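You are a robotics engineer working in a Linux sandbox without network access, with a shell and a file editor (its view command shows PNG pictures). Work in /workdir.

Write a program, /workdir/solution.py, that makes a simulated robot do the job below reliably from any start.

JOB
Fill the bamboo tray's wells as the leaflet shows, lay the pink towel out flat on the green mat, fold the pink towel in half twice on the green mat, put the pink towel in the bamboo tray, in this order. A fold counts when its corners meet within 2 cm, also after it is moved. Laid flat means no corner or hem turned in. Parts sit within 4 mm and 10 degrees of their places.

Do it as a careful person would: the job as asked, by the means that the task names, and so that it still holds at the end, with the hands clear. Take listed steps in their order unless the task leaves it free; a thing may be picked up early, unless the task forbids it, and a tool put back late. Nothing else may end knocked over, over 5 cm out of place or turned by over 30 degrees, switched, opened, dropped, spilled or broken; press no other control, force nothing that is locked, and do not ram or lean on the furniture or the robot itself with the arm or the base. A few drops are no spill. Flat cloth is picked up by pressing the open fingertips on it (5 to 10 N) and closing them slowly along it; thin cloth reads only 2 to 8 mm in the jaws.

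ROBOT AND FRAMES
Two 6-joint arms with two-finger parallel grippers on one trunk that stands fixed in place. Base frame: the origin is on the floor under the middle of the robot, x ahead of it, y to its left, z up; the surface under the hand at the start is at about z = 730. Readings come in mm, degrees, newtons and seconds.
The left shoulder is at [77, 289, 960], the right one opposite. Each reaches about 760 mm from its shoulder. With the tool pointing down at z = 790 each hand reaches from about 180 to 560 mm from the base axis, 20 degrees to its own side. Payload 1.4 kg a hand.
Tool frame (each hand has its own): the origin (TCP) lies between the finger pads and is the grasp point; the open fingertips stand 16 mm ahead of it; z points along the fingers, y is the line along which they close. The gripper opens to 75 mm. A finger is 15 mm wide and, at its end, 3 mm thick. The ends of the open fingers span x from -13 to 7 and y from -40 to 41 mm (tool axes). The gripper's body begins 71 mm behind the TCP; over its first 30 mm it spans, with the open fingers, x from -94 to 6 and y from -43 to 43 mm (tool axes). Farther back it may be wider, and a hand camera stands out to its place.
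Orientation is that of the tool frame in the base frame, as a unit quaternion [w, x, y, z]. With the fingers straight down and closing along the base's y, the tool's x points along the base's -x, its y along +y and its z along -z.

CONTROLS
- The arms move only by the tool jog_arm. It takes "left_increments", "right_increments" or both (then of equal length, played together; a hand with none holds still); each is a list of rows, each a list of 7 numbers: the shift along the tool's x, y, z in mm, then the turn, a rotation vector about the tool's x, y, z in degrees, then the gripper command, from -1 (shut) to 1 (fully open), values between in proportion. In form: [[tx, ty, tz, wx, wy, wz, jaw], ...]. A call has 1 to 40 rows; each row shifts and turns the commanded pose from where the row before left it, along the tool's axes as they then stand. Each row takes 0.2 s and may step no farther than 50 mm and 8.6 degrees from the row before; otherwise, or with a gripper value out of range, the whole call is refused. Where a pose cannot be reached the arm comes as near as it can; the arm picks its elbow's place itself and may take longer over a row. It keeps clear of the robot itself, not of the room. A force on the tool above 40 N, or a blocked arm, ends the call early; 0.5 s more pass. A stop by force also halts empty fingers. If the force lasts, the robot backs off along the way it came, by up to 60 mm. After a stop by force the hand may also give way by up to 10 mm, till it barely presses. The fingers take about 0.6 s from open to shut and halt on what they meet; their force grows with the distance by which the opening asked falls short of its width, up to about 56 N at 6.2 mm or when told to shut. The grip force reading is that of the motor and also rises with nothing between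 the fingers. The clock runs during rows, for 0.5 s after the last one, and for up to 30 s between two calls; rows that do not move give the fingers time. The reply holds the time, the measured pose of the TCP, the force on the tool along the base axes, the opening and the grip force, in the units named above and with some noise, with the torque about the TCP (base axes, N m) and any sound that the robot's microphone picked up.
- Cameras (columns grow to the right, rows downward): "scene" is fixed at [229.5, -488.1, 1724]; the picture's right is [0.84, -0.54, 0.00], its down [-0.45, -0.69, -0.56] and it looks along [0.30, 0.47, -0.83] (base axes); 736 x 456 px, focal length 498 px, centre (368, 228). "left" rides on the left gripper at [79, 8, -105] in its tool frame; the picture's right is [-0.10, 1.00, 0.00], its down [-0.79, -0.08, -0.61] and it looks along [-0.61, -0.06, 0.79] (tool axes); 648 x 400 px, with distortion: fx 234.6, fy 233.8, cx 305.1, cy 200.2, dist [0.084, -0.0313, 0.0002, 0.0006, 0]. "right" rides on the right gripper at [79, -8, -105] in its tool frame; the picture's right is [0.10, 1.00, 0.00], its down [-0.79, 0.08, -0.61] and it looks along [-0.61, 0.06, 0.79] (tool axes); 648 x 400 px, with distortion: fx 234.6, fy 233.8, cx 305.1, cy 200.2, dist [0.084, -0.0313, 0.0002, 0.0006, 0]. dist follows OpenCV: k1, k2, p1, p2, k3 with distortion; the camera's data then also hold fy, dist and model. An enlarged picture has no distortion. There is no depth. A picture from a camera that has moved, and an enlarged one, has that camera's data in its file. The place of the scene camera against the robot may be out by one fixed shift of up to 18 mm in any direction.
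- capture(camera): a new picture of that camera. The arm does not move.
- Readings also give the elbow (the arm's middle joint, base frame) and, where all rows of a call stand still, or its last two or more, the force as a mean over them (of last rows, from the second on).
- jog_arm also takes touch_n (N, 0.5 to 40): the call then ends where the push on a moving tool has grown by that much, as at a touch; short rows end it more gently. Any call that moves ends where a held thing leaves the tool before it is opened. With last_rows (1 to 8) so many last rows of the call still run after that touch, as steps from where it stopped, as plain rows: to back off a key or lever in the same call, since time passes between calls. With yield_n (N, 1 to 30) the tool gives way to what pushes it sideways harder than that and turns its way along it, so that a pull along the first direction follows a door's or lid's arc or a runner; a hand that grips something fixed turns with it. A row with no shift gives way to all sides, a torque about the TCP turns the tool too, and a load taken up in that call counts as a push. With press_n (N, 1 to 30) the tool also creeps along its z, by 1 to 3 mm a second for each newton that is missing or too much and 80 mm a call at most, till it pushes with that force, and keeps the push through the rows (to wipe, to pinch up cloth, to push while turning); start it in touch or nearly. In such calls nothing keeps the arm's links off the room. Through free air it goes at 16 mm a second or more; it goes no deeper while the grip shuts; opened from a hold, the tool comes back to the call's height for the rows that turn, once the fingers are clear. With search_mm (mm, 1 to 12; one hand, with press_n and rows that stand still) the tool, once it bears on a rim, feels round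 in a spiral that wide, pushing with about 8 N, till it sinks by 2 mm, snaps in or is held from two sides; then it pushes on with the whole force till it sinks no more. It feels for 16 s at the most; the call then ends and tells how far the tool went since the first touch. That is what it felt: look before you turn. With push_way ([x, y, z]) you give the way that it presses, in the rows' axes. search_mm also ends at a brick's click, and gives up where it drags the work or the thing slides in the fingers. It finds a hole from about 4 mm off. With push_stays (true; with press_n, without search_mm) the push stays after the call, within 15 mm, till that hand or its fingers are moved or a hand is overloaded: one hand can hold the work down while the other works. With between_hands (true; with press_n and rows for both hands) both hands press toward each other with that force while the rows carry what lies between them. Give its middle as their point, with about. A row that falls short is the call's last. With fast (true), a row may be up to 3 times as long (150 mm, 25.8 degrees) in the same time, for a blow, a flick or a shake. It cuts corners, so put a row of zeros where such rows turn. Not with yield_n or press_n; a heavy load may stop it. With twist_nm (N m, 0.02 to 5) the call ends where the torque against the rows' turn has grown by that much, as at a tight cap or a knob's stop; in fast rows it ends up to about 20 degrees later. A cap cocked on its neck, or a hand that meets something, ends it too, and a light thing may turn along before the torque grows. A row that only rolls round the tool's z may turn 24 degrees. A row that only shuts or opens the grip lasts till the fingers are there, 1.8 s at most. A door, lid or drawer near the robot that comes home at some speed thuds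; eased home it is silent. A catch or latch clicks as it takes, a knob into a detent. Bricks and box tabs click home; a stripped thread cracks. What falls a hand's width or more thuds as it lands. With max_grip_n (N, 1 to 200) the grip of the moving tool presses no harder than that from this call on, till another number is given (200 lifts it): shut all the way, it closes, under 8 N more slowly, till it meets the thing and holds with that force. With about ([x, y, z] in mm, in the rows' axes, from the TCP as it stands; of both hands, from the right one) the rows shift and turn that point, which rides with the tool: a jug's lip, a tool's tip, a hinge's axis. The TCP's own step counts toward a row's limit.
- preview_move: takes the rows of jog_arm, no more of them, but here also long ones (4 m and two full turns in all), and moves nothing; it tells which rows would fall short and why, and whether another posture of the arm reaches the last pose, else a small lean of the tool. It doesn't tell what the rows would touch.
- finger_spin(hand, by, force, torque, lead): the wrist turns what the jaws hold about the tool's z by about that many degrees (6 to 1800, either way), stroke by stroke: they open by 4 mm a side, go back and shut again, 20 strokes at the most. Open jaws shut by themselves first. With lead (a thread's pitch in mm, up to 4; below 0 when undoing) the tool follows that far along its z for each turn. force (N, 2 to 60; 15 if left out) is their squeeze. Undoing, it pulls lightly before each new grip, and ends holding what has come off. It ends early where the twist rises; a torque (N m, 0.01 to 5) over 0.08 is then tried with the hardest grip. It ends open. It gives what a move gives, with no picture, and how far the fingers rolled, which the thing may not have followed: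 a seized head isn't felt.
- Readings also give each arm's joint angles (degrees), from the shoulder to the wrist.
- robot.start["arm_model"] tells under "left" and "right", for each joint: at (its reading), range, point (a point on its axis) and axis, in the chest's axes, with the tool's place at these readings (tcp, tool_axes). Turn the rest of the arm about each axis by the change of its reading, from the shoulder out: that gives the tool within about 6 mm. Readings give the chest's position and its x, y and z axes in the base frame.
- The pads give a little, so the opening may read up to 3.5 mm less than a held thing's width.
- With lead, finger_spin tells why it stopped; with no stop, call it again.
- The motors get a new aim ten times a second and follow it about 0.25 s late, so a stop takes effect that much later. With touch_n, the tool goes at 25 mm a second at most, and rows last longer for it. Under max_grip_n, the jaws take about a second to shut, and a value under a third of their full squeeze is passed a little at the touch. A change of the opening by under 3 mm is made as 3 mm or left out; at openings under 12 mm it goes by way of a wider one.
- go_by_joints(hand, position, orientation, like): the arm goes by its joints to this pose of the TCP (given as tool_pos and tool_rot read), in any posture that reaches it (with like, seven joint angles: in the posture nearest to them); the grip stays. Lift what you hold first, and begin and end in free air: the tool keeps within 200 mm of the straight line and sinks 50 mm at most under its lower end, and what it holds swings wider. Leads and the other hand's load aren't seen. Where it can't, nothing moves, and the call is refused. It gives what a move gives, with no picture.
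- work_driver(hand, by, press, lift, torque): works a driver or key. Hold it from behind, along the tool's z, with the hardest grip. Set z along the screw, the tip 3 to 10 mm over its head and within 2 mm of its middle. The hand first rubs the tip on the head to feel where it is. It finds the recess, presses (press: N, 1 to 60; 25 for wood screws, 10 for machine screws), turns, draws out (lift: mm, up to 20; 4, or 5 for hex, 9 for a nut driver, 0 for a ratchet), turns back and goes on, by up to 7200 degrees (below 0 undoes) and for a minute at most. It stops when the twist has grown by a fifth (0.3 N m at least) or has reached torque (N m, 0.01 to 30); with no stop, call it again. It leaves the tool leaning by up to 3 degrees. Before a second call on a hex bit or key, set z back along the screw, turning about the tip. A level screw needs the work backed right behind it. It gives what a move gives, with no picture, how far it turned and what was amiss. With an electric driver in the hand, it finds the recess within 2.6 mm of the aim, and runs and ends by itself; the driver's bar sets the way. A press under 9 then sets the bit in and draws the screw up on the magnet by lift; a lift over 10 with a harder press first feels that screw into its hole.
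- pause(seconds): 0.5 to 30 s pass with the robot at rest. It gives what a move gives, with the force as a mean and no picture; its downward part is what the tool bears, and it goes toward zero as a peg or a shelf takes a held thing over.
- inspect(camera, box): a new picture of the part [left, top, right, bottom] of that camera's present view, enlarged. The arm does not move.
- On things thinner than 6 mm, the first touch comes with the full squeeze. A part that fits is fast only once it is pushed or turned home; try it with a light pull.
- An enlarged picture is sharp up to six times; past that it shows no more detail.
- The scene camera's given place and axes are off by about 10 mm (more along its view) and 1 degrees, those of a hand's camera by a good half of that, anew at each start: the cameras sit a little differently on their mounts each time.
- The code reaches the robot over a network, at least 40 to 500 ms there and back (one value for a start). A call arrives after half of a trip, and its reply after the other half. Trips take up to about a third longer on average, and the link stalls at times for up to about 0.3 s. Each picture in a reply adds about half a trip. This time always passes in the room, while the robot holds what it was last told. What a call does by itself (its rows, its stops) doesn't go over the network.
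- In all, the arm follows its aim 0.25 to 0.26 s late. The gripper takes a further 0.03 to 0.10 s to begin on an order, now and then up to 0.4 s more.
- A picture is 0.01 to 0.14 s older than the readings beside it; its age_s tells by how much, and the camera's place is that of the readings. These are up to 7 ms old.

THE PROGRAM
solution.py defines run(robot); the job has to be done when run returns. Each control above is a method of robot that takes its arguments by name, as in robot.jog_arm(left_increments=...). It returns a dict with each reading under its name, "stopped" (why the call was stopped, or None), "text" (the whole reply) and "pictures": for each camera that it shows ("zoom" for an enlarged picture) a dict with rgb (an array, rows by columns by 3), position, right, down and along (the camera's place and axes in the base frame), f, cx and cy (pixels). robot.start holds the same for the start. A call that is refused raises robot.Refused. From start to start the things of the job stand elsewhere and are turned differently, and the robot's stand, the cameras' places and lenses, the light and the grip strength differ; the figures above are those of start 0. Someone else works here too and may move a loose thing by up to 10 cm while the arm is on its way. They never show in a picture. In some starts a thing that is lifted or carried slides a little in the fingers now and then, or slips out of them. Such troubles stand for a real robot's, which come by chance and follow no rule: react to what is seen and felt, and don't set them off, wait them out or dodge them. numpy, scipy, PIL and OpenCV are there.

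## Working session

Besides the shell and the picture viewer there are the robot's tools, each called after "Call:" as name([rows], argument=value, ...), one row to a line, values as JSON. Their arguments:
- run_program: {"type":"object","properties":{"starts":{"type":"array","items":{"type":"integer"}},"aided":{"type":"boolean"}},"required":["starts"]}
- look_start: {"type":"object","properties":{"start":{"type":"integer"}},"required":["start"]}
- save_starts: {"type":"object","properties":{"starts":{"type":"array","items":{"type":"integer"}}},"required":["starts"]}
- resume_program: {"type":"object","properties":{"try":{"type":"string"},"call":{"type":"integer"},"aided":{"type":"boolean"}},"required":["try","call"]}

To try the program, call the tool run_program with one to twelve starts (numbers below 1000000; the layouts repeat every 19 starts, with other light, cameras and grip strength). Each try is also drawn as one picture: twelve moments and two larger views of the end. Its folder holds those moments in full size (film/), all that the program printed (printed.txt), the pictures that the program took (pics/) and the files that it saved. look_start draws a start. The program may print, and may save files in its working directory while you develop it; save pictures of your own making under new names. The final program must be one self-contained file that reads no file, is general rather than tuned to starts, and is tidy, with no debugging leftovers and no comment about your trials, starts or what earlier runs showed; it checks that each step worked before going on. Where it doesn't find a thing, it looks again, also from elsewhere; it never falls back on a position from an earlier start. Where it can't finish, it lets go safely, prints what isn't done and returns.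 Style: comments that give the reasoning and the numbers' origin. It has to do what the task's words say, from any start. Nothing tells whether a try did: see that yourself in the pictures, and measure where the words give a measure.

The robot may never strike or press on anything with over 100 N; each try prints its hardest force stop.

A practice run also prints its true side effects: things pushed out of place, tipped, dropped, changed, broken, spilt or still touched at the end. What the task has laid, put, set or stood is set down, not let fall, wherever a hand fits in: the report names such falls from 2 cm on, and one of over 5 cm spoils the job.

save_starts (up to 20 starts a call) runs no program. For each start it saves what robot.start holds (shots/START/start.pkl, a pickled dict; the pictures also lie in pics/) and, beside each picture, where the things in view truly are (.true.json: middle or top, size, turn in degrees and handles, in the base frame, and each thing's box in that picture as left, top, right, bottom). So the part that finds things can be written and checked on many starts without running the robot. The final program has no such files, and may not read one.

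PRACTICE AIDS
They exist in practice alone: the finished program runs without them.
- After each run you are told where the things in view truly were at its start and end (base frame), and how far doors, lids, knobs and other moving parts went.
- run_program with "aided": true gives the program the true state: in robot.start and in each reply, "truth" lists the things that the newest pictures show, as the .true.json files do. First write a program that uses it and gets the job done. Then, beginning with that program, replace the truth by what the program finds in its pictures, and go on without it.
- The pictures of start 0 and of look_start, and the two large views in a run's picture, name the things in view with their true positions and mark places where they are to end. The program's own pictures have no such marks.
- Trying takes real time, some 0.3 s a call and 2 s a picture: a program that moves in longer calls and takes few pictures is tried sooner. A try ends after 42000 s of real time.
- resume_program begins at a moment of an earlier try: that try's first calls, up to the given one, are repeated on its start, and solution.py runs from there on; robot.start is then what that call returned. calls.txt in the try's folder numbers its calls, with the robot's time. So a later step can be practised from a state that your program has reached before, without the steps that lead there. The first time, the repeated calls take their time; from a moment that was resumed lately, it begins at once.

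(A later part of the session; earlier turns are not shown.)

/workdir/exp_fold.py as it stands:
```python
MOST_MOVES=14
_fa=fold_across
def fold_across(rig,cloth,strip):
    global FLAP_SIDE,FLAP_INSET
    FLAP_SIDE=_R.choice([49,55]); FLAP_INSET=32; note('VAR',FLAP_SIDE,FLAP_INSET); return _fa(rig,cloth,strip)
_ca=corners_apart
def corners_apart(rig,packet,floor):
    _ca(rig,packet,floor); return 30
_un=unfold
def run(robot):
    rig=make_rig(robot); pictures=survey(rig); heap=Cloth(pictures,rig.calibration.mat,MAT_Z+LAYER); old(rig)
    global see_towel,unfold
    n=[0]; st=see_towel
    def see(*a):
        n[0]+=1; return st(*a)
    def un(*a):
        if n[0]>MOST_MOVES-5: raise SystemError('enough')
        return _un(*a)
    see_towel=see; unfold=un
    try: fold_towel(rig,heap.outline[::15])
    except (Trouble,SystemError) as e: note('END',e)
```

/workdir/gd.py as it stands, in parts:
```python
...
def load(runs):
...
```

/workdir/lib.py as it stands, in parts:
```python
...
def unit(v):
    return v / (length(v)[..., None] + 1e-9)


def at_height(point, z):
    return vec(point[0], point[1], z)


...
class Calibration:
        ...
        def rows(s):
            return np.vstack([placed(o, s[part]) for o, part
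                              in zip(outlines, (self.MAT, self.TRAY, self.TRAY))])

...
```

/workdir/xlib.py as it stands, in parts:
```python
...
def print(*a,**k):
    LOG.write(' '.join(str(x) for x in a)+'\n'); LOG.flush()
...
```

Call:
run_program(starts=[97,98,99,100,101,102,103,104,105,106,107,108], aided=true)

```text
start 97: the program ran to its end; ended at 811 s after 371 calls; force stops 0; side effects: none; picture: runs/106_start97/film.png
truly, at the start (base frame, mm): base coat bottle middle [435.0, -405.0, 772.0], turned -90.0 degrees; colour coat bottle middle [370.0, -355.0, 772.0], turned -90.0 degrees; gloss coat bottle middle [305.0, -305.0, 772.0], turned -90.0 degrees; nail oil bottle middle [440.0, -305.0, 772.0], turned -90.0 degrees; sanding block middle [300.0, -403.0, 772.0], turned -90.0 degrees; pink towel middle [510.0, 143.0, 754.0], its own corners [[581.0, 228.0, 733.0], [466.0, 157.0, 733.0], [403.0, 98.0, 735.0], [661.0, 161.0, 738.0]], 28% lying open; green mat top [510.0, -35.0, 730.0], turned 90.0 degrees; bamboo tray top [373.0, -355.0, 735.0], turned -90.0 degrees; bamboo tray middle [400.0, -355.0, 743.0], turned -90.0 degrees; leaflet middle [699.0, -78.0, 863.0], turned -85.0 degrees; swatch stick middle [474.0, -568.0, 748.0], turned 89.0 degrees
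truly, at the end (base frame, mm): base coat bottle middle [435.0, -405.0, 772.0], turned -90.0 degrees; colour coat bottle middle [370.0, -355.0, 772.0], turned -90.0 degrees; gloss coat bottle middle [305.0, -305.0, 772.0], turned -90.0 degrees; nail oil bottle middle [440.0, -305.0, 772.0], turned -90.0 degrees; sanding block middle [300.0, -403.0, 772.0], turned -90.0 degrees; pink towel middle [327.0, 248.0, 743.0], its own corners [[263.0, 338.0, 737.0], [258.0, 359.0, 740.0], [264.0, 347.0, 751.0], [273.0, 339.0, 733.0]], 26% lying open; green mat top [510.0, -35.0, 730.0], turned 90.0 degrees; bamboo tray top [373.0, -355.0, 735.0], turned -90.0 degrees; bamboo tray middle [400.0, -355.0, 743.0], turned -90.0 degrees; swatch stick middle [474.0, -568.0, 748.0], turned 89.0 degrees; swatch stick middle [508.0, -568.0, 748.0], turned 90.0 degrees; swatch stick middle [541.0, -568.0, 748.0], turned 91.0 degrees; stick rest middle [560.0, -570.0, 737.0], turned -90.0 degrees; swatch stick middle [579.0, -568.0, 748.0], turned 89.0 degrees

start 98: the program ran to its end; ended at 875 s after 401 calls; force stops 0; side effects: none; picture: runs/106_start98/film.png
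truly, at the start (base frame, mm): base coat bottle middle [485.0, -405.0, 772.0], turned -90.0 degrees; colour coat bottle middle [420.0, -355.0, 772.0], turned -90.0 degrees; gloss coat bottle middle [355.0, -305.0, 772.0], turned -90.0 degrees; nail oil bottle middle [490.0, -305.0, 772.0], turned -90.0 degrees; sanding block middle [350.0, -403.0, 772.0], turned -90.0 degrees; pink towel middle [564.0, 188.0, 754.0], its own corners [[634.0, 271.0, 733.0], [517.0, 205.0, 734.0], [454.0, 159.0, 733.0], [714.0, 190.0, 733.0]], 27% lying open; green mat top [560.0, -35.0, 730.0], turned 90.0 degrees; bamboo tray top [423.0, -355.0, 735.0], turned -90.0 degrees; bamboo tray middle [450.0, -355.0, 743.0], turned -90.0 degrees; swatch stick middle [524.0, -568.0, 748.0], turned 89.0 degrees; swatch stick middle [558.0, -568.0, 748.0], turned 90.0 degrees; swatch stick middle [591.0, -568.0, 748.0], turned 91.0 degrees; swatch stick middle [629.0, -568.0, 748.0], turned 89.0 degrees
truly, at the end (base frame, mm): base coat bottle middle [485.0, -405.0, 772.0], turned -90.0 degrees; colour coat bottle middle [420.0, -355.0, 772.0], turned -90.0 degrees; gloss coat bottle middle [355.0, -305.0, 772.0], turned -90.0 degrees; nail oil bottle middle [490.0, -305.0, 772.0], turned -90.0 degrees; sanding block middle [350.0, -403.0, 772.0], turned -90.0 degrees; pink towel middle [377.0, 175.0, 741.0], its own corners [[308.0, 261.0, 742.0], [419.0, 160.0, 733.0], [485.0, 351.0, 733.0], [248.0, 148.0, 733.0]], 42% lying open; green mat top [560.0, -35.0, 730.0], turned 90.0 degrees; bamboo tray top [423.0, -355.0, 735.0], turned -90.0 degrees

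start 99: the program ran to its end; ended at 701 s after 346 calls; force stops 0; side effects: none; picture: runs/106_start99/film.png
truly, at the start (base frame, mm): base coat bottle middle [378.0, -283.0, 772.0], turned -175.0 degrees; colour coat bottle middle [422.0, -214.0, 772.0], turned -175.0 degrees; gloss coat bottle middle [466.0, -145.0, 772.0], turned -175.0 degrees; nail oil bottle middle [478.0, -279.0, 772.0], turned -175.0 degrees; sanding block middle [368.0, -149.0, 772.0], turned -175.0 degrees; pink towel middle [493.0, 240.0, 751.0], its own corners [[572.0, 317.0, 733.0], [453.0, 256.0, 732.0], [382.0, 179.0, 733.0], [642.0, 247.0, 733.0]], 29% lying open; green mat top [510.0, 15.0, 730.0], turned 90.0 degrees; bamboo tray top [423.0, -218.0, 735.0], turned -175.0 degrees; swatch stick middle [474.0, -518.0, 748.0], turned 89.0 degrees; swatch stick middle [508.0, -518.0, 748.0], turned 90.0 degrees; bamboo tray middle [425.0, -244.0, 743.0], turned -175.0 degrees; swatch stick middle [541.0, -518.0, 748.0], turned 91.0 degrees; stick rest middle [560.0, -520.0, 737.0], turned -90.0 degrees; swatch stick middle [579.0, -518.0, 748.0], turned 89.0 degrees; swatch stick middle [613.0, -518.0, 748.0], turned 90.0 degrees; fan stand middle [525.0, -735.0, 762.0], turned -90.0 degrees
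truly, at the end (base frame, mm): base coat bottle middle [378.0, -283.0, 772.0], turned -175.0 degrees; colour coat bottle middle [422.0, -214.0, 772.0], turned -175.0 degrees; gloss coat bottle middle [466.0, -145.0, 772.0], turned -175.0 degrees; nail oil bottle middle [478.0, -279.0, 772.0], turned -175.0 degrees; sanding block middle [368.0, -149.0, 772.0], turned -175.0 degrees; pink towel middle [349.0, 283.0, 743.0], its own corners [[291.0, 397.0, 735.0], [287.0, 377.0, 735.0], [295.0, 381.0, 733.0], [290.0, 382.0, 749.0]], 26% lying open; green mat top [510.0, 15.0, 730.0], turned 90.0 degrees; bamboo tray top [423.0, -218.0, 735.0], turned -175.0 degrees; bamboo tray middle [425.0, -244.0, 743.0], turned -175.0 degrees; swatch stick middle [474.0, -518.0, 748.0], turned 89.0 degrees; swatch stick middle [508.0, -518.0, 748.0], turned 90.0 degrees; swatch stick middle [541.0, -518.0, 748.0], turned 91.0 degrees; stick rest middle [560.0, -520.0, 737.0], turned -90.0 degrees; swatch stick middle [579.0, -518.0, 748.0], turned 89.0 degrees; swatch stick middle [613.0, -518.0, 748.0], turned 90.0 degrees

start 100: the program ran to its end; ended at 566 s after 274 calls; force stops 0; side effects: none; picture: runs/106_start100/film.png
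truly, at the start (base frame, mm): base coat bottle middle [461.0, -335.0, 772.0], turned -175.0 degrees; colour coat bottle middle [506.0, -266.0, 772.0], turned -175.0 degrees; gloss coat bottle middle [550.0, -197.0, 772.0], turned -175.0 degrees; nail oil bottle middle [561.0, -332.0, 772.0], turned -175.0 degrees; sanding block middle [452.0, -200.0, 772.0], turned -175.0 degrees; pink towel middle [548.0, 156.0, 753.0], its own corners [[587.0, 258.0, 733.0], [492.0, 161.0, 733.0], [445.0, 90.0, 733.0], [692.0, 206.0, 734.0]], 28% lying open; green mat top [560.0, -35.0, 730.0], turned 90.0 degrees; bamboo tray top [506.0, -269.0, 735.0], turned -175.0 degrees; swatch stick middle [524.0, -568.0, 748.0], turned 89.0 degrees; bamboo tray middle [508.0, -296.0, 743.0], turned -175.0 degrees; swatch stick middle [558.0, -568.0, 748.0], turned 90.0 degrees
truly, at the end (base frame, mm): base coat bottle middle [461.0, -335.0, 772.0], turned -175.0 degrees; colour coat bottle middle [506.0, -266.0, 772.0], turned -175.0 degrees; gloss coat bottle middle [550.0, -197.0, 772.0], turned -175.0 degrees; nail oil bottle middle [561.0, -332.0, 772.0], turned -175.0 degrees; sanding block middle [452.0, -200.0, 772.0], turned -175.0 degrees; pink towel middle [363.0, 251.0, 742.0], its own corners [[322.0, 352.0, 753.0], [320.0, 362.0, 733.0], [312.0, 363.0, 739.0], [325.0, 366.0, 743.0]], 27% lying open; green mat top [560.0, -35.0, 730.0], turned 90.0 degrees; bamboo tray top [506.0, -269.0, 735.0], turned -175.0 degrees; bamboo tray middle [508.0, -296.0, 743.0], turned -175.0 degrees; swatch stick middle [524.0, -568.0, 748.0], turned 89.0 degrees; swatch stick middle [558.0, -568.0, 748.0], turned 90.0 degrees; swatch stick middle [592.0, -568.0, 748.0], turned 91.0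 degrees

start 101: the program ran to its end; ended at 615 s after 318 calls; force stops 0; side effects: none; picture: runs/106_start101/film.png
truly, at the start (base frame, mm): base coat bottle middle [535.0, -405.0, 772.0], turned -90.0 degrees; colour coat bottle middle [470.0, -355.0, 772.0], turned -90.0 degrees; gloss coat bottle middle [405.0, -305.0, 772.0], turned -90.0 degrees; nail oil bottle middle [540.0, -305.0, 772.0], turned -90.0 degrees; sanding block middle [400.0, -403.0, 772.0], turned -90.0 degrees; pink towel middle [584.0, 148.0, 753.0], its own corners [[656.0, 228.0, 733.0], [540.0, 166.0, 733.0], [472.0, 119.0, 733.0], [735.0, 155.0, 733.0]], 28% lying open; green mat top [610.0, -35.0, 730.0], turned 90.0 degrees; bamboo tray top [473.0, -355.0, 735.0], turned -90.0 degrees; bamboo tray middle [500.0, -355.0, 743.0], turned -90.0 degrees; swatch stick middle [574.0, -568.0, 748.0], turned 89.0 degrees; swatch stick middle [608.0, -568.0, 748.0], turned 90.0 degrees
truly, at the end (base frame, mm): base coat bottle middle [535.0, -405.0, 772.0], turned -90.0 degrees; colour coat bottle middle [470.0, -355.0, 772.0], turned -90.0 degrees; gloss coat bottle middle [405.0, -305.0, 772.0], turned -90.0 degrees; nail oil bottle middle [540.0, -305.0, 772.0], turned -90.0 degrees; sanding block middle [400.0, -403.0, 772.0], turned -90.0 degrees; pink towel middle [415.0, 235.0, 743.0], its own corners [[370.0, 334.0, 754.0], [353.0, 329.0, 733.0], [347.0, 329.0, 738.0], [367.0, 353.0, 743.0]], 26% lying open; green mat top [610.0, -35.0, 730.0], turned 90.0 degrees; bamboo tray top [473.0, -355.0, 735.0], turned -90.0 degrees; bamboo tray middle [500.0, -355.0, 743.0], turned -90.0 degrees; swatch stick middle [574.0, -568.0, 748.0],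 turned 89.0 degrees

start 102: the program ran to its end; ended at 556 s after 286 calls; force stops 0; side effects: none; picture: runs/106_start102/film.png
truly, at the start (base frame, mm): base coat bottle middle [501.0, -246.0, 772.0], turned -76.0 degrees; colour coat bottle middle [426.0, -213.0, 772.0], turned -76.0 degrees; gloss coat bottle middle [351.0, -181.0, 772.0], turned -76.0 degrees; nail oil bottle middle [481.0, -147.0, 772.0], turned -76.0 degrees; sanding block middle [370.0, -277.0, 772.0], turned -76.0 degrees; pink towel middle [501.0, 300.0, 754.0], its own corners [[580.0, 366.0, 733.0], [452.0, 322.0, 733.0], [381.0, 274.0, 733.0], [647.0, 277.0, 737.0]], 26% lying open; green mat top [560.0, 65.0, 730.0], turned 90.0 degrees; bamboo tray top [429.0, -212.0, 735.0], turned -76.0 degrees; swatch stick middle [524.0, -468.0, 748.0], turned 89.0 degrees; swatch stick middle [558.0, -468.0, 748.0], turned 90.0 degrees; swatch stick middle [592.0, -468.0, 748.0], turned 91.0 degrees; bamboo tray middle [455.0, -206.0, 743.0], turned -76.0 degrees; stick rest middle [610.0, -470.0, 737.0], turned -90.0 degrees
truly, at the end (base frame, mm): base coat bottle middle [501.0, -246.0, 772.0], turned -76.0 degrees; colour coat bottle middle [426.0, -213.0, 772.0], turned -76.0 degrees; gloss coat bottle middle [351.0, -181.0, 772.0], turned -76.0 degrees; nail oil bottle middle [481.0, -147.0, 772.0], turned -76.0 degrees; sanding block middle [370.0, -277.0, 772.0], turned -76.0 degrees; pink towel middle [369.0, 266.0, 742.0], its own corners [[319.0, 363.0, 750.0], [307.0, 360.0, 733.0], [301.0, 358.0, 739.0], [315.0, 382.0, 737.0]], 27% lying open; green mat top [560.0, 65.0, 730.0], turned 90.0 degrees; bamboo tray top [429.0, -212.0,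 735.0], turned -76.0 degrees; swatch stick middle [524.0, -468.0, 748.0], turned 89.0 degrees; swatch stick middle [558.0, -468.0, 748.0], turned 90.0 degrees; bamboo tray middle [455.0, -206.0, 743.0], turned -76.0 degrees; swatch stick middle [592.0, -468.0, 748.0], turned 91.0 degrees; stick rest middle [610.0, -470.0, 737.0], turned -90.0 degrees; swatch stick middle [629.0, -468.0, 748.0], turned 89.0 degrees

start 103: the program ran to its end; ended at 166 s after 86 calls; force stops 0; side effects: mani towel on the floor; picture: runs/106_start103/film.png
truly, at the start (base frame, mm): base coat bottle middle [435.0, -128.0, 772.0], turned 161.0 degrees; colour coat bottle middle [504.0, -82.0, 772.0], turned 161.0 degrees; gloss coat bottle middle [572.0, -37.0, 772.0], turned 161.0 degrees; nail oil bottle middle [528.0, -165.0, 772.0], turned 161.0 degrees; sanding block middle [481.0, -1.0, 772.0], turned 161.0 degrees; pink towel middle [535.0, 327.0, 752.0], its own corners [[610.0, 407.0, 733.0], [486.0, 353.0, 734.0], [418.0, 314.0, 733.0], [690.0, 313.0, 734.0]], 29% lying open; green mat top [560.0, 115.0, 730.0], turned 90.0 degrees; bamboo tray top [503.0, -86.0, 735.0], turned 161.0 degrees; swatch stick middle [524.0, -418.0, 748.0], turned 89.0 degrees; swatch stick middle [558.0, -418.0, 748.0], turned 90.0 degrees; swatch stick middle [592.0, -418.0, 748.0], turned 91.0 degrees; stick rest middle [610.0, -420.0, 737.0], turned -90.0 degrees; swatch stick middle [629.0, -418.0, 748.0], turned 89.0 degrees; bamboo tray middle [494.0, -111.0, 743.0], turned 161.0 degrees; fan stand middle [575.0, -635.0, 762.0], turned -90.0 degrees; swatch stick middle [663.0, -418.0, 748.0], turned 90.0 degrees
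truly, at the end (base frame, mm): base coat bottle middle [435.0, -128.0, 772.0], turned 161.0 degrees; colour coat bottle middle [504.0, -82.0, 772.0], turned 161.0 degrees; gloss coat bottle middle [572.0, -37.0, 772.0], turned 161.0 degrees; nail oil bottle middle [528.0, -165.0, 772.0], turned 161.0 degrees; sanding block middle [481.0, -1.0, 772.0], turned 161.0 degrees; pink towel middle [269.0, 371.0, 14.0], its own corners [[235.0, 580.0, 9.0], [265.0, 220.0, 3.0], [281.0, 161.0, 3.0], [282.0, 547.0, 21.0]], 39% lying open; green mat top [560.0, 115.0, 730.0], turned 90.0 degrees; bamboo tray top [503.0, -86.0, 735.0], turned 161.0 degrees; bamboo tray middle [494.0, -111.0, 743.0], turned 161.0 degrees
A move was broken off (the towel's way is out of the right arm's reach); the next look shows what has come of it.

start 104: the program ran to its end; ended at 545 s after 261 calls; force stops 0; side effects: none; picture: runs/106_start104/film.png
truly, at the start (base frame, mm): base coat bottle middle [435.0, -355.0, 772.0], turned -90.0 degrees; colour coat bottle middle [370.0, -305.0, 772.0], turned -90.0 degrees; gloss coat bottle middle [305.0, -255.0, 772.0], turned -90.0 degrees; nail oil bottle middle [440.0, -255.0, 772.0], turned -90.0 degrees; sanding block middle [300.0, -353.0, 772.0], turned -90.0 degrees; pink towel middle [430.0, 200.0, 755.0], its own corners [[479.0, 296.0, 733.0], [383.0, 202.0, 733.0], [327.0, 128.0, 733.0], [563.0, 257.0, 733.0]], 27% lying open; green mat top [510.0, 15.0, 730.0], turned 90.0 degrees; bamboo tray top [373.0, -305.0, 735.0], turned -90.0 degrees; bamboo tray middle [400.0, -305.0, 743.0], turned -90.0 degrees
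truly, at the end (base frame, mm): base coat bottle middle [435.0, -355.0, 772.0], turned -90.0 degrees; colour coat bottle middle [370.0, -305.0, 772.0], turned -90.0 degrees; gloss coat bottle middle [305.0, -255.0, 772.0], turned -90.0 degrees; nail oil bottle middle [440.0, -255.0, 772.0], turned -90.0 degrees; sanding block middle [300.0, -353.0, 772.0], turned -90.0 degrees; pink towel middle [359.0, 249.0, 742.0], its own corners [[298.0, 341.0, 750.0], [305.0, 344.0, 733.0], [296.0, 341.0, 736.0], [296.0, 365.0, 736.0]], 27% lying open; green mat top [510.0, 15.0, 730.0], turned 90.0 degrees; bamboo tray top [373.0, -305.0, 735.0], turned -90.0 degrees; bamboo tray middle [400.0, -305.0, 743.0], turned -90.0 degrees; swatch stick middle [474.0, -518.0, 748.0], turned 89.0 degrees; swatch stick middle [508.0, -518.0, 748.0], turned 90.0 degrees; swatch stick middle [541.0, -518.0, 748.0], turned 91.0 degrees; stick rest middle [560.0, -520.0, 737.0], turned -90.0 degrees; swatch stick middle [579.0, -518.0, 748.0], turned 89.0 degrees; swatch stick middle [613.0, -518.0, 748.0], turned 90.0 degrees

start 105: the program ran to its end; ended at 881 s after 403 calls; force stops 0; side effects: none; picture: runs/106_start105/film.png
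truly, at the start (base frame, mm): base coat bottle middle [385.0, -305.0, 772.0], turned -90.0 degrees; colour coat bottle middle [320.0, -255.0, 772.0], turned -90.0 degrees; gloss coat bottle middle [255.0, -205.0, 772.0], turned -90.0 degrees; nail oil bottle middle [390.0, -205.0, 772.0], turned -90.0 degrees; sanding block middle [250.0, -303.0, 772.0], turned -90.0 degrees; pink towel middle [464.0, 267.0, 753.0], its own corners [[515.0, 359.0, 733.0], [412.0, 275.0, 733.0], [356.0, 193.0, 733.0], [628.0, 304.0, 733.0]], 31% lying open; green mat top [460.0, 65.0, 730.0], turned 90.0 degrees; bamboo tray top [323.0, -255.0, 735.0], turned -90.0 degrees; bamboo tray middle [350.0, -255.0, 743.0], turned -90.0 degrees; swatch stick middle [424.0, -468.0, 748.0], turned 89.0 degrees; swatch stick middle [458.0, -468.0, 748.0], turned 90.0 degrees; swatch stick middle [491.0, -468.0, 748.0], turned 91.0 degrees; swatch stick middle [529.0, -468.0, 748.0], turned 89.0 degrees; leaflet middle [680.0, 59.0, 863.0], turned -105.0 degrees; stick rest middle [510.0, -470.0, 737.0], turned -90.0 degrees; swatch stick middle [563.0, -468.0, 748.0], turned 90.0 degrees
truly, at the end (base frame, mm): gloss coat bottle middle [255.0, -205.0, 772.0], turned -90.0 degrees; nail oil bottle middle [390.0, -205.0, 772.0], turned -90.0 degrees; pink towel middle [391.0, 150.0, 735.0], its own corners [[437.0, 335.0, 739.0], [504.0, -49.0, 760.0], [247.0, -36.0, 733.0], [327.0, 371.0, 738.0]], 75% lying open; green mat top [460.0, 65.0, 730.0], turned 90.0 degrees; leaflet middle [680.0, 59.0, 863.0], turned -105.0 degrees; bamboo tray middle [350.0, -255.0, 743.0], turned -90.0 degrees

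start 106: the program ran to its end; ended at 611 s after 288 calls; force stops 0; side effects: none; picture: runs/106_start106/film.png
truly, at the start (base frame, mm): base coat bottle middle [435.0, -255.0, 772.0], turned -90.0 degrees; colour coat bottle middle [370.0, -205.0, 772.0], turned -90.0 degrees; gloss coat bottle middle [305.0, -155.0, 772.0], turned -90.0 degrees; nail oil bottle middle [440.0, -155.0, 772.0], turned -90.0 degrees; sanding block middle [300.0, -253.0, 772.0], turned -90.0 degrees; pink towel middle [481.0, 290.0, 751.0], its own corners [[549.0, 379.0, 733.0], [456.0, 305.0, 733.0], [372.0, 226.0, 734.0], [632.0, 308.0, 739.0]], 30% lying open; green mat top [510.0, 115.0, 730.0], turned 90.0 degrees; bamboo tray top [373.0, -205.0, 735.0], turned -90.0 degrees; swatch stick middle [474.0, -418.0, 748.0], turned 89.0 degrees; swatch stick middle [508.0, -418.0, 748.0], turned 90.0 degrees; swatch stick middle [541.0, -418.0, 748.0], turned 91.0 degrees; bamboo tray middle [400.0, -205.0, 743.0], turned -90.0 degrees; stick rest middle [560.0, -420.0, 737.0], turned -90.0 degrees; swatch stick middle [579.0, -418.0, 748.0], turned 89.0 degrees; fan stand middle [525.0, -635.0, 762.0], turned -90.0 degrees; swatch stick middle [613.0, -418.0, 748.0], turned 90.0 degrees
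truly, at the end (base frame, mm): base coat bottle middle [435.0, -255.0, 772.0], turned -90.0 degrees; colour coat bottle middle [370.0, -205.0, 772.0], turned -90.0 degrees; gloss coat bottle middle [305.0, -155.0, 772.0], turned -90.0 degrees; nail oil bottle middle [440.0, -155.0, 772.0], turned -90.0 degrees; sanding block middle [300.0, -253.0, 772.0], turned -90.0 degrees; pink towel middle [345.0, 247.0, 743.0], its own corners [[284.0, 338.0, 752.0], [287.0, 345.0, 733.0], [279.0, 340.0, 737.0], [284.0, 359.0, 745.0]], 26% lying open; green mat top [510.0, 115.0, 730.0], turned 90.0 degrees; bamboo tray top [373.0, -205.0, 735.0], turned -90.0 degrees; swatch stick middle [474.0, -418.0, 748.0], turned 89.0 degrees; swatch stick middle [508.0, -418.0, 748.0], turned 90.0 degrees; bamboo tray middle [400.0, -205.0, 743.0], turned -90.0 degrees; swatch stick middle [541.0, -418.0, 748.0], turned 91.0 degrees; stick rest middle [560.0, -420.0, 737.0], turned -90.0 degrees; swatch stick middle [579.0, -418.0, 748.0], turned 89.0 degrees; swatch stick middle [613.0, -418.0, 748.0], turned 90.0 degrees; fan stand middle [525.0, -635.0, 762.0], turned -90.0 degrees

start 107: the program ran to its end; ended at 744 s after 360 calls; force stops 0; side effects: none; picture: runs/106_start107/film.png
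truly, at the start (base frame, mm): base coat bottle middle [448.0, -383.0, 772.0], turned -88.0 degrees; colour coat bottle middle [381.0, -336.0, 772.0], turned -88.0 degrees; gloss coat bottle middle [314.0, -289.0, 772.0], turned -88.0 degrees; nail oil bottle middle [449.0, -283.0, 772.0], turned -88.0 degrees; sanding block middle [313.0, -387.0, 772.0], turned -88.0 degrees; pink towel middle [432.0, 149.0, 752.0], its own corners [[501.0, 236.0, 733.0], [386.0, 165.0, 733.0], [324.0, 108.0, 734.0], [585.0, 154.0, 733.0]], 28% lying open; green mat top [510.0, -35.0, 730.0], turned 90.0 degrees; bamboo tray top [385.0, -336.0, 735.0], turned -88.0 degrees; bamboo tray middle [411.0, -335.0, 743.0], turned -88.0 degrees; swatch stick middle [474.0, -568.0, 748.0], turned 89.0 degrees; swatch stick middle [508.0, -568.0, 748.0], turned 90.0 degrees
truly, at the end (base frame, mm): base coat bottle middle [448.0, -383.0, 772.0], turned -88.0 degrees; colour coat bottle middle [381.0, -336.0, 772.0], turned -88.0 degrees; gloss coat bottle middle [314.0, -289.0, 772.0], turned -88.0 degrees; nail oil bottle middle [449.0, -283.0, 772.0], turned -88.0 degrees; sanding block middle [313.0, -387.0, 772.0], turned -88.0 degrees; pink towel middle [341.0, 253.0, 743.0], its own corners [[279.0, 349.0, 737.0], [279.0, 367.0, 740.0], [282.0, 354.0, 750.0], [289.0, 348.0, 733.0]], 27% lying open; green mat top [510.0, -35.0, 730.0], turned 90.0 degrees; bamboo tray top [385.0, -336.0, 735.0], turned -88.0 degrees; bamboo tray middle [411.0, -335.0, 743.0], turned -88.0 degrees; swatch stick middle [474.0, -568.0, 748.0], turned 89.0 degrees; swatch stick middle [508.0, -568.0, 748.0], turned 90.0 degrees; swatch stick middle [541.0, -568.0, 748.0], turned 91.0 degrees; stick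 rest middle [560.0, -570.0, 737.0], turned -90.0 degrees; swatch stick middle [579.0, -568.0, 748.0], turned 89.0 degrees

start 108: the program ran to its end; ended at 522 s after 263 calls; force stops 0; side effects: none; picture: runs/106_start108/film.png
truly, at the start (base frame, mm): base coat bottle middle [385.0, -305.0, 772.0], turned -90.0 degrees; colour coat bottle middle [320.0, -255.0, 772.0], turned -90.0 degrees; gloss coat bottle middle [255.0, -205.0, 772.0], turned -90.0 degrees; nail oil bottle middle [390.0, -205.0, 772.0], turned -90.0 degrees; sanding block middle [250.0, -303.0, 772.0], turned -90.0 degrees; pink towel middle [364.0, 247.0, 754.0], its own corners [[390.0, 349.0, 733.0], [308.0, 241.0, 733.0], [270.0, 169.0, 733.0], [502.0, 301.0, 733.0]], 26% lying open; green mat top [460.0, 65.0, 730.0], turned 90.0 degrees; bamboo tray top [324.0, -255.0, 735.0], turned -90.0 degrees; bamboo tray middle [350.0, -255.0, 743.0], turned -90.0 degrees; leaflet middle [680.0, -93.0, 863.0], turned -82.0 degrees; swatch stick middle [424.0, -468.0, 748.0], turned 89.0 degrees; swatch stick middle [458.0, -468.0, 748.0], turned 90.0 degrees; swatch stick middle [492.0, -468.0, 748.0], turned 91.0 degrees
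truly, at the end (base frame, mm): base coat bottle middle [385.0, -305.0, 772.0], turned -90.0 degrees; colour coat bottle middle [320.0, -255.0, 772.0], turned -90.0 degrees; gloss coat bottle middle [255.0, -205.0, 772.0], turned -90.0 degrees; nail oil bottle middle [390.0, -205.0, 772.0], turned -90.0 degrees; sanding block middle [250.0, -303.0, 772.0], turned -90.0 degrees; pink towel middle [335.0, 245.0, 743.0], its own corners [[273.0, 339.0, 751.0], [276.0, 343.0, 734.0], [266.0, 336.0, 739.0], [275.0, 359.0, 742.0]], 26% lying open; green mat top [460.0, 65.0, 730.0], turned 90.0 degrees; bamboo tray top [324.0, -255.0, 735.0], turned -90.0 degrees; swatch stick middle [424.0, -468.0, 748.0], turned 89.0 degrees; bamboo tray middle [350.0, -255.0, 743.0], turned -90.0 degrees; swatch stick middle [458.0, -468.0, 748.0], turned 90.0 degrees; swatch stick middle [492.0, -468.0, 748.0], turned 91.0 degrees; stick rest middle [510.0, -470.0, 737.0], turned -90.0 degrees; swatch stick middle [529.0, -468.0, 748.0], turned 89.0 degrees; swatch stick middle [563.0, -468.0, 748.0], turned 90.0 degrees; swatch stick middle [597.0, -468.0, 748.0], turned 91.0 degrees
```

```bash
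cd /workdir; python qs.py 106; tail -42 runs/106_start103/log.txt | sed -E 's/F\[[^]]*\]//g' | cut -c1-210 | grep -v -E "observe|File|\^\^"
```

```text
6_100 32 T 56 O 106 O 113* |F -2,16 2,-6 55 32 d17 |U 0,-6 13,1 -9,9 m23 g24.2 ||undo3.0 45 I 111* |F 0,-9 7,-2 49 32 d13 |U 1,-8 4,5 -10,2 m15 g16.3
6_101 34 T 58 O(75,27) 110 I 113 O 115* |F 0,-8 3,-5 49 32 d22 |U -2,-8 15,0 -7,-2 m22 g24.3 ||undo2.8 51 I 114* |F 1,-6 3,-9 55 32 d25 |U 0,-6 24,14 5,17 m31 g29.9
6_102 30 T 64 O 113* |F 2,-7 5,-8 49 32 d14 |U -7,-10 13,7 -6,9 m26 g24.8 ||undo2.6 53 O 79 I 112* |F -1,-7 -1,-7 49 32 d33 |U 22,8 -2,-6 3,12 m28 g27.1
6_103 34 T 59 O !
6_104 30 T 57 O 114 O 115* |F 3,-7 6,-5 49 32 d21 |U -3,-8 8,0 -19,2 m27 g28.3 ||undo4.8 54 I 114* |F -1,-3 -4,-10 55 32 d19 |U -3,-9 21,-9 -3,-7 m24 g25.7
6_105 35 T 56 O 110 O 115* |F 2,-8 4,-4 55 32 d17 |U -1,-8 7,-5 -9,-3 m16 g16.6 ||undo3.7 50 I 104 O 97 I 103 O 93 I 102 O 99 H 43 O
6_106 35 T 66 O 111 O 115* |F 1,-6 2,-3 49 32 BACK4.6 49 32 d9 |U 0,-5 2,-18 -67,0 m72 g45.9 ||undo1.5 49 I 115* |F 2,-4 -1,-8 55 32 d13 |U -5,-8 14,-3 -7,-3 m21 g21.1
6_107 32 T 62 O 114* |F -3,-11 3,-4 49 32 d18 |U -3,-9 17,-13 6,-12 m21 g12.0 ||undo2.7 48 I 114* |F 0,-3 -1,-8 49 32 d12 |U 17,-1 -4,-8 -2,-2 m22 g23.1 ||undo3.1 60 I 113* |F 1,-11 1,-6 49 32 d18 |U 1,-10 19,-11 6,-7 m21 g13.6
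6_108 31 T 69 O(27,75) 106 O 116* |F 3,-6 6,-4 49 32 d30 |U 2,-7 19,0 -50,9 m69 g44.0 ||undo3.4 62 I 115* |F 2,-6 6,-5 49 32 d21 |U -7,-10 16,-1 -4,-3 m25 g24.4
6_97 35 T 65 O 116* |F 0,-6 2,-5 49 32 d19 |U -1,-5 -72,5 -48,-3 m72 g18.9 T 30 H 47 44 O 69 I 113* |F 0,-11 4,-8 55 32 d19 |U -1,-10 19,-16 8,-9 m25 g12.6
6_98 32 T 61 O 115* |F 0,-4 4,-7 49 32 d29 |U 0,-3 24,8 8,14 m26 g25.9 ||undo5.0 48 I 116* |F 2,-6 -1,-11 49 32 d20 |U 26,0 -2,-10 13,-2 m30 g30.4 ||undo3.8 50 I 74 Oslip 27 T 39 H 63 Oslip
6_99 33 T 63 Oslip 37 H 47 H 38 O 116* |F 3,-5 4,-6 55 32 d21 |U 2,-6 -83,2 -52,-3 m85 g28.6 ||undo4.0 55 I 114* |F -2,-7 1,-3 49 32 d18 |U 16,-4 -4,-8 1,-5 m20 g17.5
#54 87s PINCH left pressed [ 4.  -2.4  7.1] w 33.6  c3[ 6. 24.  3.]
#55 95s   jog 8 {'press_n': 8, 'push_way': [0.435, -0.005, 0.901]} l [604.7, 191.3, 746.8]  w4.1 g17.1 
#56 95s PINCH left shut [ 5.9 -5.4  7. ] w 4.1  c3[ 1. 15.  3.]
#57 99s   jog 17  r [337.5, 4.1, 841.8]  w74.9 g0.0 
#58 99s shift [12  5] 5.6 0.7
#59 102s   jog 6  r [349.8, -1.0, 763.8]  w34.3 g0.1 
#60 103s   jog 1  r [354.3, 1.7, 764.3]  w34.3 g0.0 
#61 104s   jog 1  r [354.1, 1.9, 764.3]  w34.3 g0.0 
#62 106s   jog 8 {'press_n': 8, 'push_way': [0.261, -0.001, 0.965]} r [352.4, -0.7, 751.6]  w34.1 g0.0 
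#63 108s   jog 8 {'press_n': 8, 'push_way': [0.258, 0.005, 0.966]} r [352.6, -0.3, 752.3]  w34.1 g0.1 
#63 108s PINCH right pressed [-0.4 -0.5  9.4] w 34.1  c2[-21. -37.   8.]
#64 116s   jog 8 {'press_n': 8, 'push_way': [0.26, 0.002, 0.966]} r [356.1, 3.1, 751.6]  w4.8 g12.0 
#65 116s PINCH right shut [3.3 3.1 8.8] w 4.8  c2[-11. -25.   7.]
#65 116s SPREAD True 326.0 (27, 27)
#66 118s   jog 6  l [601.5, 192.4, 780.7]  w4.1 g16.8 r [354.8, 1.8, 787.8]  w4.6 g11.1 
#67 124s   jog 28  l [253.0, 485.7, 1042.1]  w3.6 g14.3 r [251.2, 154.9, 1034.0]  w4.6 g10.8 
#67 124s SPAN hang 327.7 (3.6, 14.3, -0.4) (4.6, 10.8, 5.4)
#67 124s TOWEL hang [[230, 517, 765], [268, 124, 775], [257, 162, 981], [273, 494, 1012]] 0.14 top 1028.0 sides [394, 209, 333, 251] [416, 439]
#67 124s unreachable right [572.3 149.9 746. ] -0.2
#67 124s TROUBLE the towel's way is out of the right arm's reach
#68 131s   jog 40  l [256.8, 483.2, 809.7]  w3.6 g14.2 r [254.3, 146.0, 801.5]  w4.3 g9.6 ["right hand out of reach, approached as far as the arm can: row 30 (row 30: the arm would meet the robot's body; short 
#69 132s   jog 2  l [257.3, 483.2, 807.5]  w3.6 g14.3 r [254.5, 146.2, 801.5]  w4.3 g9.6 
#70 134s   jog 3  l [260.9, 493.2, 805.7]  w43.7 g0.1 r [251.9, 139.0, 798.3]  w44.4 g0.0 
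#71 138s   jog 17  l [265.2, 496.5, 866.1]  w43.7 g0.1 r [248.0, 117.2, 858.4]  w44.4 g0.0 
#72 140s   jog 5  l [264.7, 495.2, 941.2]  w43.7 g0.0 r [248.6, 121.2, 930.8]  w44.4 g0.0 
#73 144s   jog 21  l [263.6, 307.9, 1028.3]  w74.6 g0.2 r [252.4, -407.0, 982.0]  w44.4 g0.1 
#75 147s   jog 9  l [341.7, 432.2, 967.8]  w74.6 g0.0 r [249.2, -406.3, 979.2]  w44.4 g0.1 
#77 151s   jog 12  l [247.8, 400.3, 979.5]  w74.6 g0.0 r [400.7, -155.5, 957.5]  w74.9 g0.0 
#79 155s   jog 12  l [402.8, 146.7, 949.6]  w74.6 g0.1 r [247.6, -406.3, 978.9]  w74.9 g0.1 
#81 158s   jog 10  l [397.0, 251.4, 1028.9]  w74.6 g0.0 r [248.9, -406.0, 978.4]  w74.9 g0.0 
#83 161s   jog 10  l [333.2, 176.0, 1028.8]  w74.6 g0.0 r [248.6, -406.8, 978.0]  w74.9 g0.0 
#85 166s   jog 17  l [250.0, 397.3, 978.7]  w74.6 g0.0 r [366.6, 14.8, 975.5]  w74.9 g0.1 
#86 166s END the towel cannot be seen whole
#86 166s real time 319.4
```

```bash
cd /workdir; python fl.py 095 101 102 104 105 106; cat > t92.py <<'E'
import pickle,numpy as np,itertools,sys
from lib import *
np.set_printoptions(suppress=True,linewidth=200,precision=1)
R=pickle.load(open('flips.pkl','rb')); rows=[]
for d in R:
    B,S,E,U=(d[k][d['idx']] for k in 'BSEU'); al=unit(at_height(B[0]+B[1]-B[2]-B[3],0)); A=np.stack([al,np.cross(al,Z)]).T
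    dr=((B[0]+B[1]-S[0]-S[1])/2@A); q=(U-U[0])@A; late=((E[0]+E[1]-U[0]-U[1])/2@A); mid=((S[0]+S[1]-E[0]-E[1])/2@A)
    r=dict(run=d['run'][:3]+'_'+d['run'][9:],drag=dr[0],mid=mid[0],late=late[0],in3=(d['t0']-B[2])@A,in4=(d['t0']-B[3])@A,s3=(d['t0']-S[2])@A,s4=(d['t0']-S[3])@A,z3=S[2,2]-730,z4=S[3,2]-730,tz=d['t0'][2]-730,w0=d['w0'],we=d['we'],q=q,te=(d['te']-E[1])@A,e3=(E[2]-d['te']),e4=(E[3]-d['te']),back=d['back'])
    rows.append(r)
if __name__=='__main__':
  for r in sorted([r for r in rows if r['run'][:3] in sys.argv[1:] and not r['back']],key=lambda r:r['drag']):
    f=lambda v:','.join(f'{x:.0f}' for x in np.ravel(v))
    print(f"{r['run']:8} dr{r['drag']:.0f}/{r['mid']:.0f}/{r['late']:.0f} in3 {f(r['in3'])} in4 {f(r['in4'])} s3 {f(r['s3'])},{r['z3']:.0f} s4 {f(r['s4'])},{r['z4']:.0f} tz{r['tz']:.0f} w{r['w0']:.1f},{r['we']:.1f} te {f(r['te'])} L3 {f(r['q'][2])} L4 {f(r['q'][3])}")
E
python t92.py 105; echo; python t92.py 106
```

```text
113
105_80   dr10/-0/-18 in3 32,52 in4 34,43 s3 31,40,16 s4 28,37,9 tz6 w9.2,6.5 te -63,58 L3 -9,-10 L4 -18,-2
105_87   dr10/2/-7 in3 34,51 in4 39,42 s3 28,45,10 s4 32,36,3 tz6 w10.8,7.3 te -52,55 L3 -4,-3 L4 -12,3
105_83   dr11/0/-17 in3 30,54 in4 35,40 s3 33,44,9 s4 36,28,5 tz4 w7.5,6.0 te -57,60 L3 -5,-1 L4 -11,11
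105_83   dr11/0/-11 in3 33,50 in4 37,42 s3 24,45,12 s4 24,41,3 tz5 w9.0,6.2 te -55,57 L3 3,-0 L4 -12,2
105_96   dr12/-0/-10 in3 25,55 in4 30,37 s3 31,49,7 s4 22,34,3 tz9 w8.8,6.8 te -53,61 L3 8,-5 L4 -6,11
105_85   dr12/-1/-23 in3 28,51 in4 29,48 s3 32,44,9 s4 25,46,3 tz7 w8.5,7.6 te -60,61 L3 -7,-2 L4 -22,-3
105_85   dr13/-0/-15 in3 28,50 in4 31,44 s3 29,43,11 s4 28,42,3 tz6 w9.7,6.9 te -57,56 L3 0,0 L4 -34,2
105_84   dr13/-0/-11 in3 30,53 in4 34,46 s3 28,42,9 s4 28,41,3 tz4 w7.8,6.3 te -60,62 L3 -10,-5 L4 -16,0
105_81   dr13/-0/-17 in3 30,50 in4 35,43 s3 30,40,14 s4 32,38,3 tz7 w10.3,6.1 te -60,55 L3 -11,-14 L4 -17,-9
105_78   dr13/-0/-12 in3 26,50 in4 33,48 s3 33,43,17 s4 33,37,11 tz6 w8.6,6.9 te -55,61 L3 2,-4 L4 -10,-2
105_87   dr13/-0/-11 in3 28,52 in4 31,39 s3 27,42,13 s4 21,38,3 tz6 w7.3,6.6 te -55,57 L3 -3,-6 L4 -10,5
105_90   dr13/0/-12 in3 28,55 in4 35,49 s3 27,46,15 s4 30,44,4 tz7 w9.1,6.7 te -54,59 L3 -3,-5 L4 -10,1
105_88   dr14/-0/-10 in3 29,52 in4 30,44 s3 30,40,8 s4 22,38,6 tz7 w9.0,6.9 te -55,61 L3 -2,0 L4 -14,6
105_78   dr14/-0/-5 in3 30,55 in4 32,44 s3 38,43,9 s4 34,35,3 tz6 w8.0,6.5 te -53,65 L3 5,-6 L4 -8,-1
105_85   dr15/0/-12 in3 29,52 in4 33,47 s3 32,45,7 s4 27,45,3 tz6 w10.1,8.5 te -56,60 L3 4,-1 L4 -10,-2
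105_84   dr17/0/-8 in3 27,52 in4 31,38 s3 22,45,14 s4 22,34,8 tz4 w8.7,6.6 te -52,57 L3 10,-1 L4 -7,7
105_88   dr17/-0/-8 in3 31,53 in4 31,43 s3 30,36,16 s4 17,36,3 tz8 w8.6,7.8 te -49,62 L3 4,1 L4 -8,7
105_88   dr17/0/-6 in3 31,50 in4 33,40 s3 27,41,20 s4 20,38,3 tz7 w9.0,7.8 te -51,63 L3 7,10 L4 -4,15
105_96   dr17/-0/-5 in3 24,56 in4 30,46 s3 29,40,23 s4 27,38,9 tz8 w8.5,7.9 te -46,66 L3 8,1 L4 -5,7
105_79   dr18/-0/-5 in3 24,50 in4 30,43 s3 19,48,13 s4 21,43,3 tz5 w9.9,7.1 te -49,60 L3 10,3 L4 -4,4
105_82   dr21/0/-4 in3 30,56 in4 31,33 s3 30,35,14 s4 15,33,3 tz5 w7.8,6.9 te -45,63 L3 23,5 L4 2,19
105_90   dr21/-2/-7 in3 26,56 in4 29,50 s3 13,52,8 s4 16,47,3 tz7 w8.9,7.7 te -47,61 L3 16,8 L4 -5,10
105_87   dr21/0/1 in3 28,57 in4 33,40 s3 22,46,26 s4 8,40,4 tz6 w8.4,7.3 te -42,60 L3 23,6 L4 6,17
105_96   dr22/0/-2 in3 30,56 in4 31,41 s3 30,36,8 s4 14,37,5 tz7 w8.5,7.6 te -42,66 L3 26,-0 L4 8,9
105_96   dr22/-0/-1 in3 25,57 in4 30,51 s3 33,25,33 s4 25,22,21 tz8 w7.9,7.0 te -40,68 L3 22,1 L4 3,7
105_81   dr23/-0/-10 in3 28,52 in4 27,43 s3 23,43,4 s4 16,41,3 tz7 w8.7,7.6 te -49,63 L3 12,-5 L4 -10,0
105_83   dr23/0/-4 in3 32,54 in4 34,47 s3 25,44,9 s4 23,39,3 tz5 w8.5,7.5 te -43,66 L3 19,2 L4 2,9
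105_90   dr25/-0/-2 in3 25,58 in4 30,52 s3 28,49,16 s4 23,44,5 tz8 w8.4,7.7 te -40,68 L3 20,3 L4 7,5
105_80   dr27/0/-3 in3 25,56 in4 30,49 s3 32,21,26 s4 22,35,15 tz8 w7.2,6.2 te -43,62 L3 23,9 L4 0,14

106_106  dr11/0/-10 in3 31,44 in4 38,44 s3 40,38,12 s4 27,36,4 tz5 w7.6,6.8 te -58,53 L3 3,-18 L4 -67,-1
106_105  dr18/0/-10 in3 28,46 in4 32,42 s3 27,41,12 s4 21,41,3 tz7 w9.5,7.7 te -51,54 L3 7,-5 L4 -9,-3
106_100  dr18/0/-14 in3 30,44 in4 32,28 s3 14,39,4 s4 18,25,3 tz6 w8.7,7.2 te -53,54 L3 13,1 L4 -9,9
106_107  dr19/-0/-10 in3 33,44 in4 33,41 s3 25,39,8 s4 23,39,3 tz5 w8.6,7.6 te -43,55 L3 17,-0 L4 -2,-2
106_107  dr19/0/-9 in3 33,42 in4 33,36 s3 24,11,33 s4 25,38,3 tz6 w9.4,7.6 te -46,54 L3 19,-10 L4 6,-7
106_106  dr20/0/-3 in3 30,50 in4 32,46 s3 31,42,5 s4 24,44,3 tz6 w8.4,6.8 te -43,58 L3 14,-3 L4 -7,-3
106_99   dr21/0/-7 in3 28,47 in4 32,41 s3 29,41,12 s4 20,40,3 tz7 w7.6,6.9 te -45,52 L3 -52,-2 L4 -83,3
106_107  dr21/-0/-4 in3 28,42 in4 31,38 s3 26,40,8 s4 32,40,3 tz7 w8.8,7.6 te -46,49 L3 17,-13 L4 6,-12
106_102  dr21/0/-2 in3 25,46 in4 30,38 s3 30,36,14 s4 22,35,3 tz6 w9.1,7.2 te -46,58 L3 13,7 L4 -6,9
106_99   dr22/-0/-10 in3 27,42 in4 28,39 s3 31,30,15 s4 18,38,3 tz7 w8.9,7.3 te -45,51 L3 16,-4 L4 1,-5
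106_104  dr22/-0/-6 in3 32,48 in4 31,45 s3 21,44,8 s4 19,42,3 tz7 w8.1,7.4 te -40,56 L3 21,-9 L4 -3,-7
106_97   dr22/-0/-3 in3 30,49 in4 34,41 s3 29,25,29 s4 21,44,3 tz6 w8.5,7.1 te -43,55 L3 20,-15 L4 8,-9
106_97   dr23/-0/-7 in3 28,42 in4 30,37 s3 27,37,6 s4 18,40,3 tz7 w8.8,6.8 te -43,50 L3 -48,-5 L4 -72,2
106_101  dr23/-0/-5 in3 28,44 in4 31,39 s3 25,17,26 s4 9,41,8 tz5 w8.6,6.8 te -46,54 L3 15,-0 L4 -7,-2
106_101  dr24/-0/-1 in3 29,50 in4 32,41 s3 32,30,17 s4 9,42,4 tz6 w7.9,6.8 te -42,61 L3 24,14 L4 5,17
106_100  dr24/-10/-20 in3 27,39 in4 34,37 s3 23,24,23 s4 19,31,12 tz6 w7.6,4.9 te -58,46 L3 4,5 L4 -10,2
106_104  dr24/-1/-9 in3 25,43 in4 31,38 s3 26,32,17 s4 7,42,4 tz6 w6.9,3.9 te -44,54 L3 8,0 L4 -19,2
106_98   dr24/-0/-0 in3 30,41 in4 32,35 s3 28,36,9 s4 21,38,5 tz7 w7.5,6.6 te -38,50 L3 26,-0 L4 13,-2
106_108  dr25/-1/-5 in3 25,42 in4 31,37 s3 22,40,11 s4 22,36,3 tz7 w8.2,6.9 te -38,50 L3 16,-1 L4 -4,-3
106_102  dr25/0/4 in3 30,45 in4 29,38 s3 26,5,26 s4 16,32,15 tz5 w8.4,7.2 te -42,58 L3 22,8 L4 3,12
106_108  dr27/-0/-2 in3 27,39 in4 32,35 s3 25,32,15 s4 20,30,3 tz6 w8.4,7.1 te -42,52 L3 19,1 L4 -50,7
106_98   dr28/0/-4 in3 26,43 in4 30,36 s3 23,29,21 s4 8,38,6 tz5 w8.6,7.7 te -41,57 L3 24,8 L4 8,14
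```

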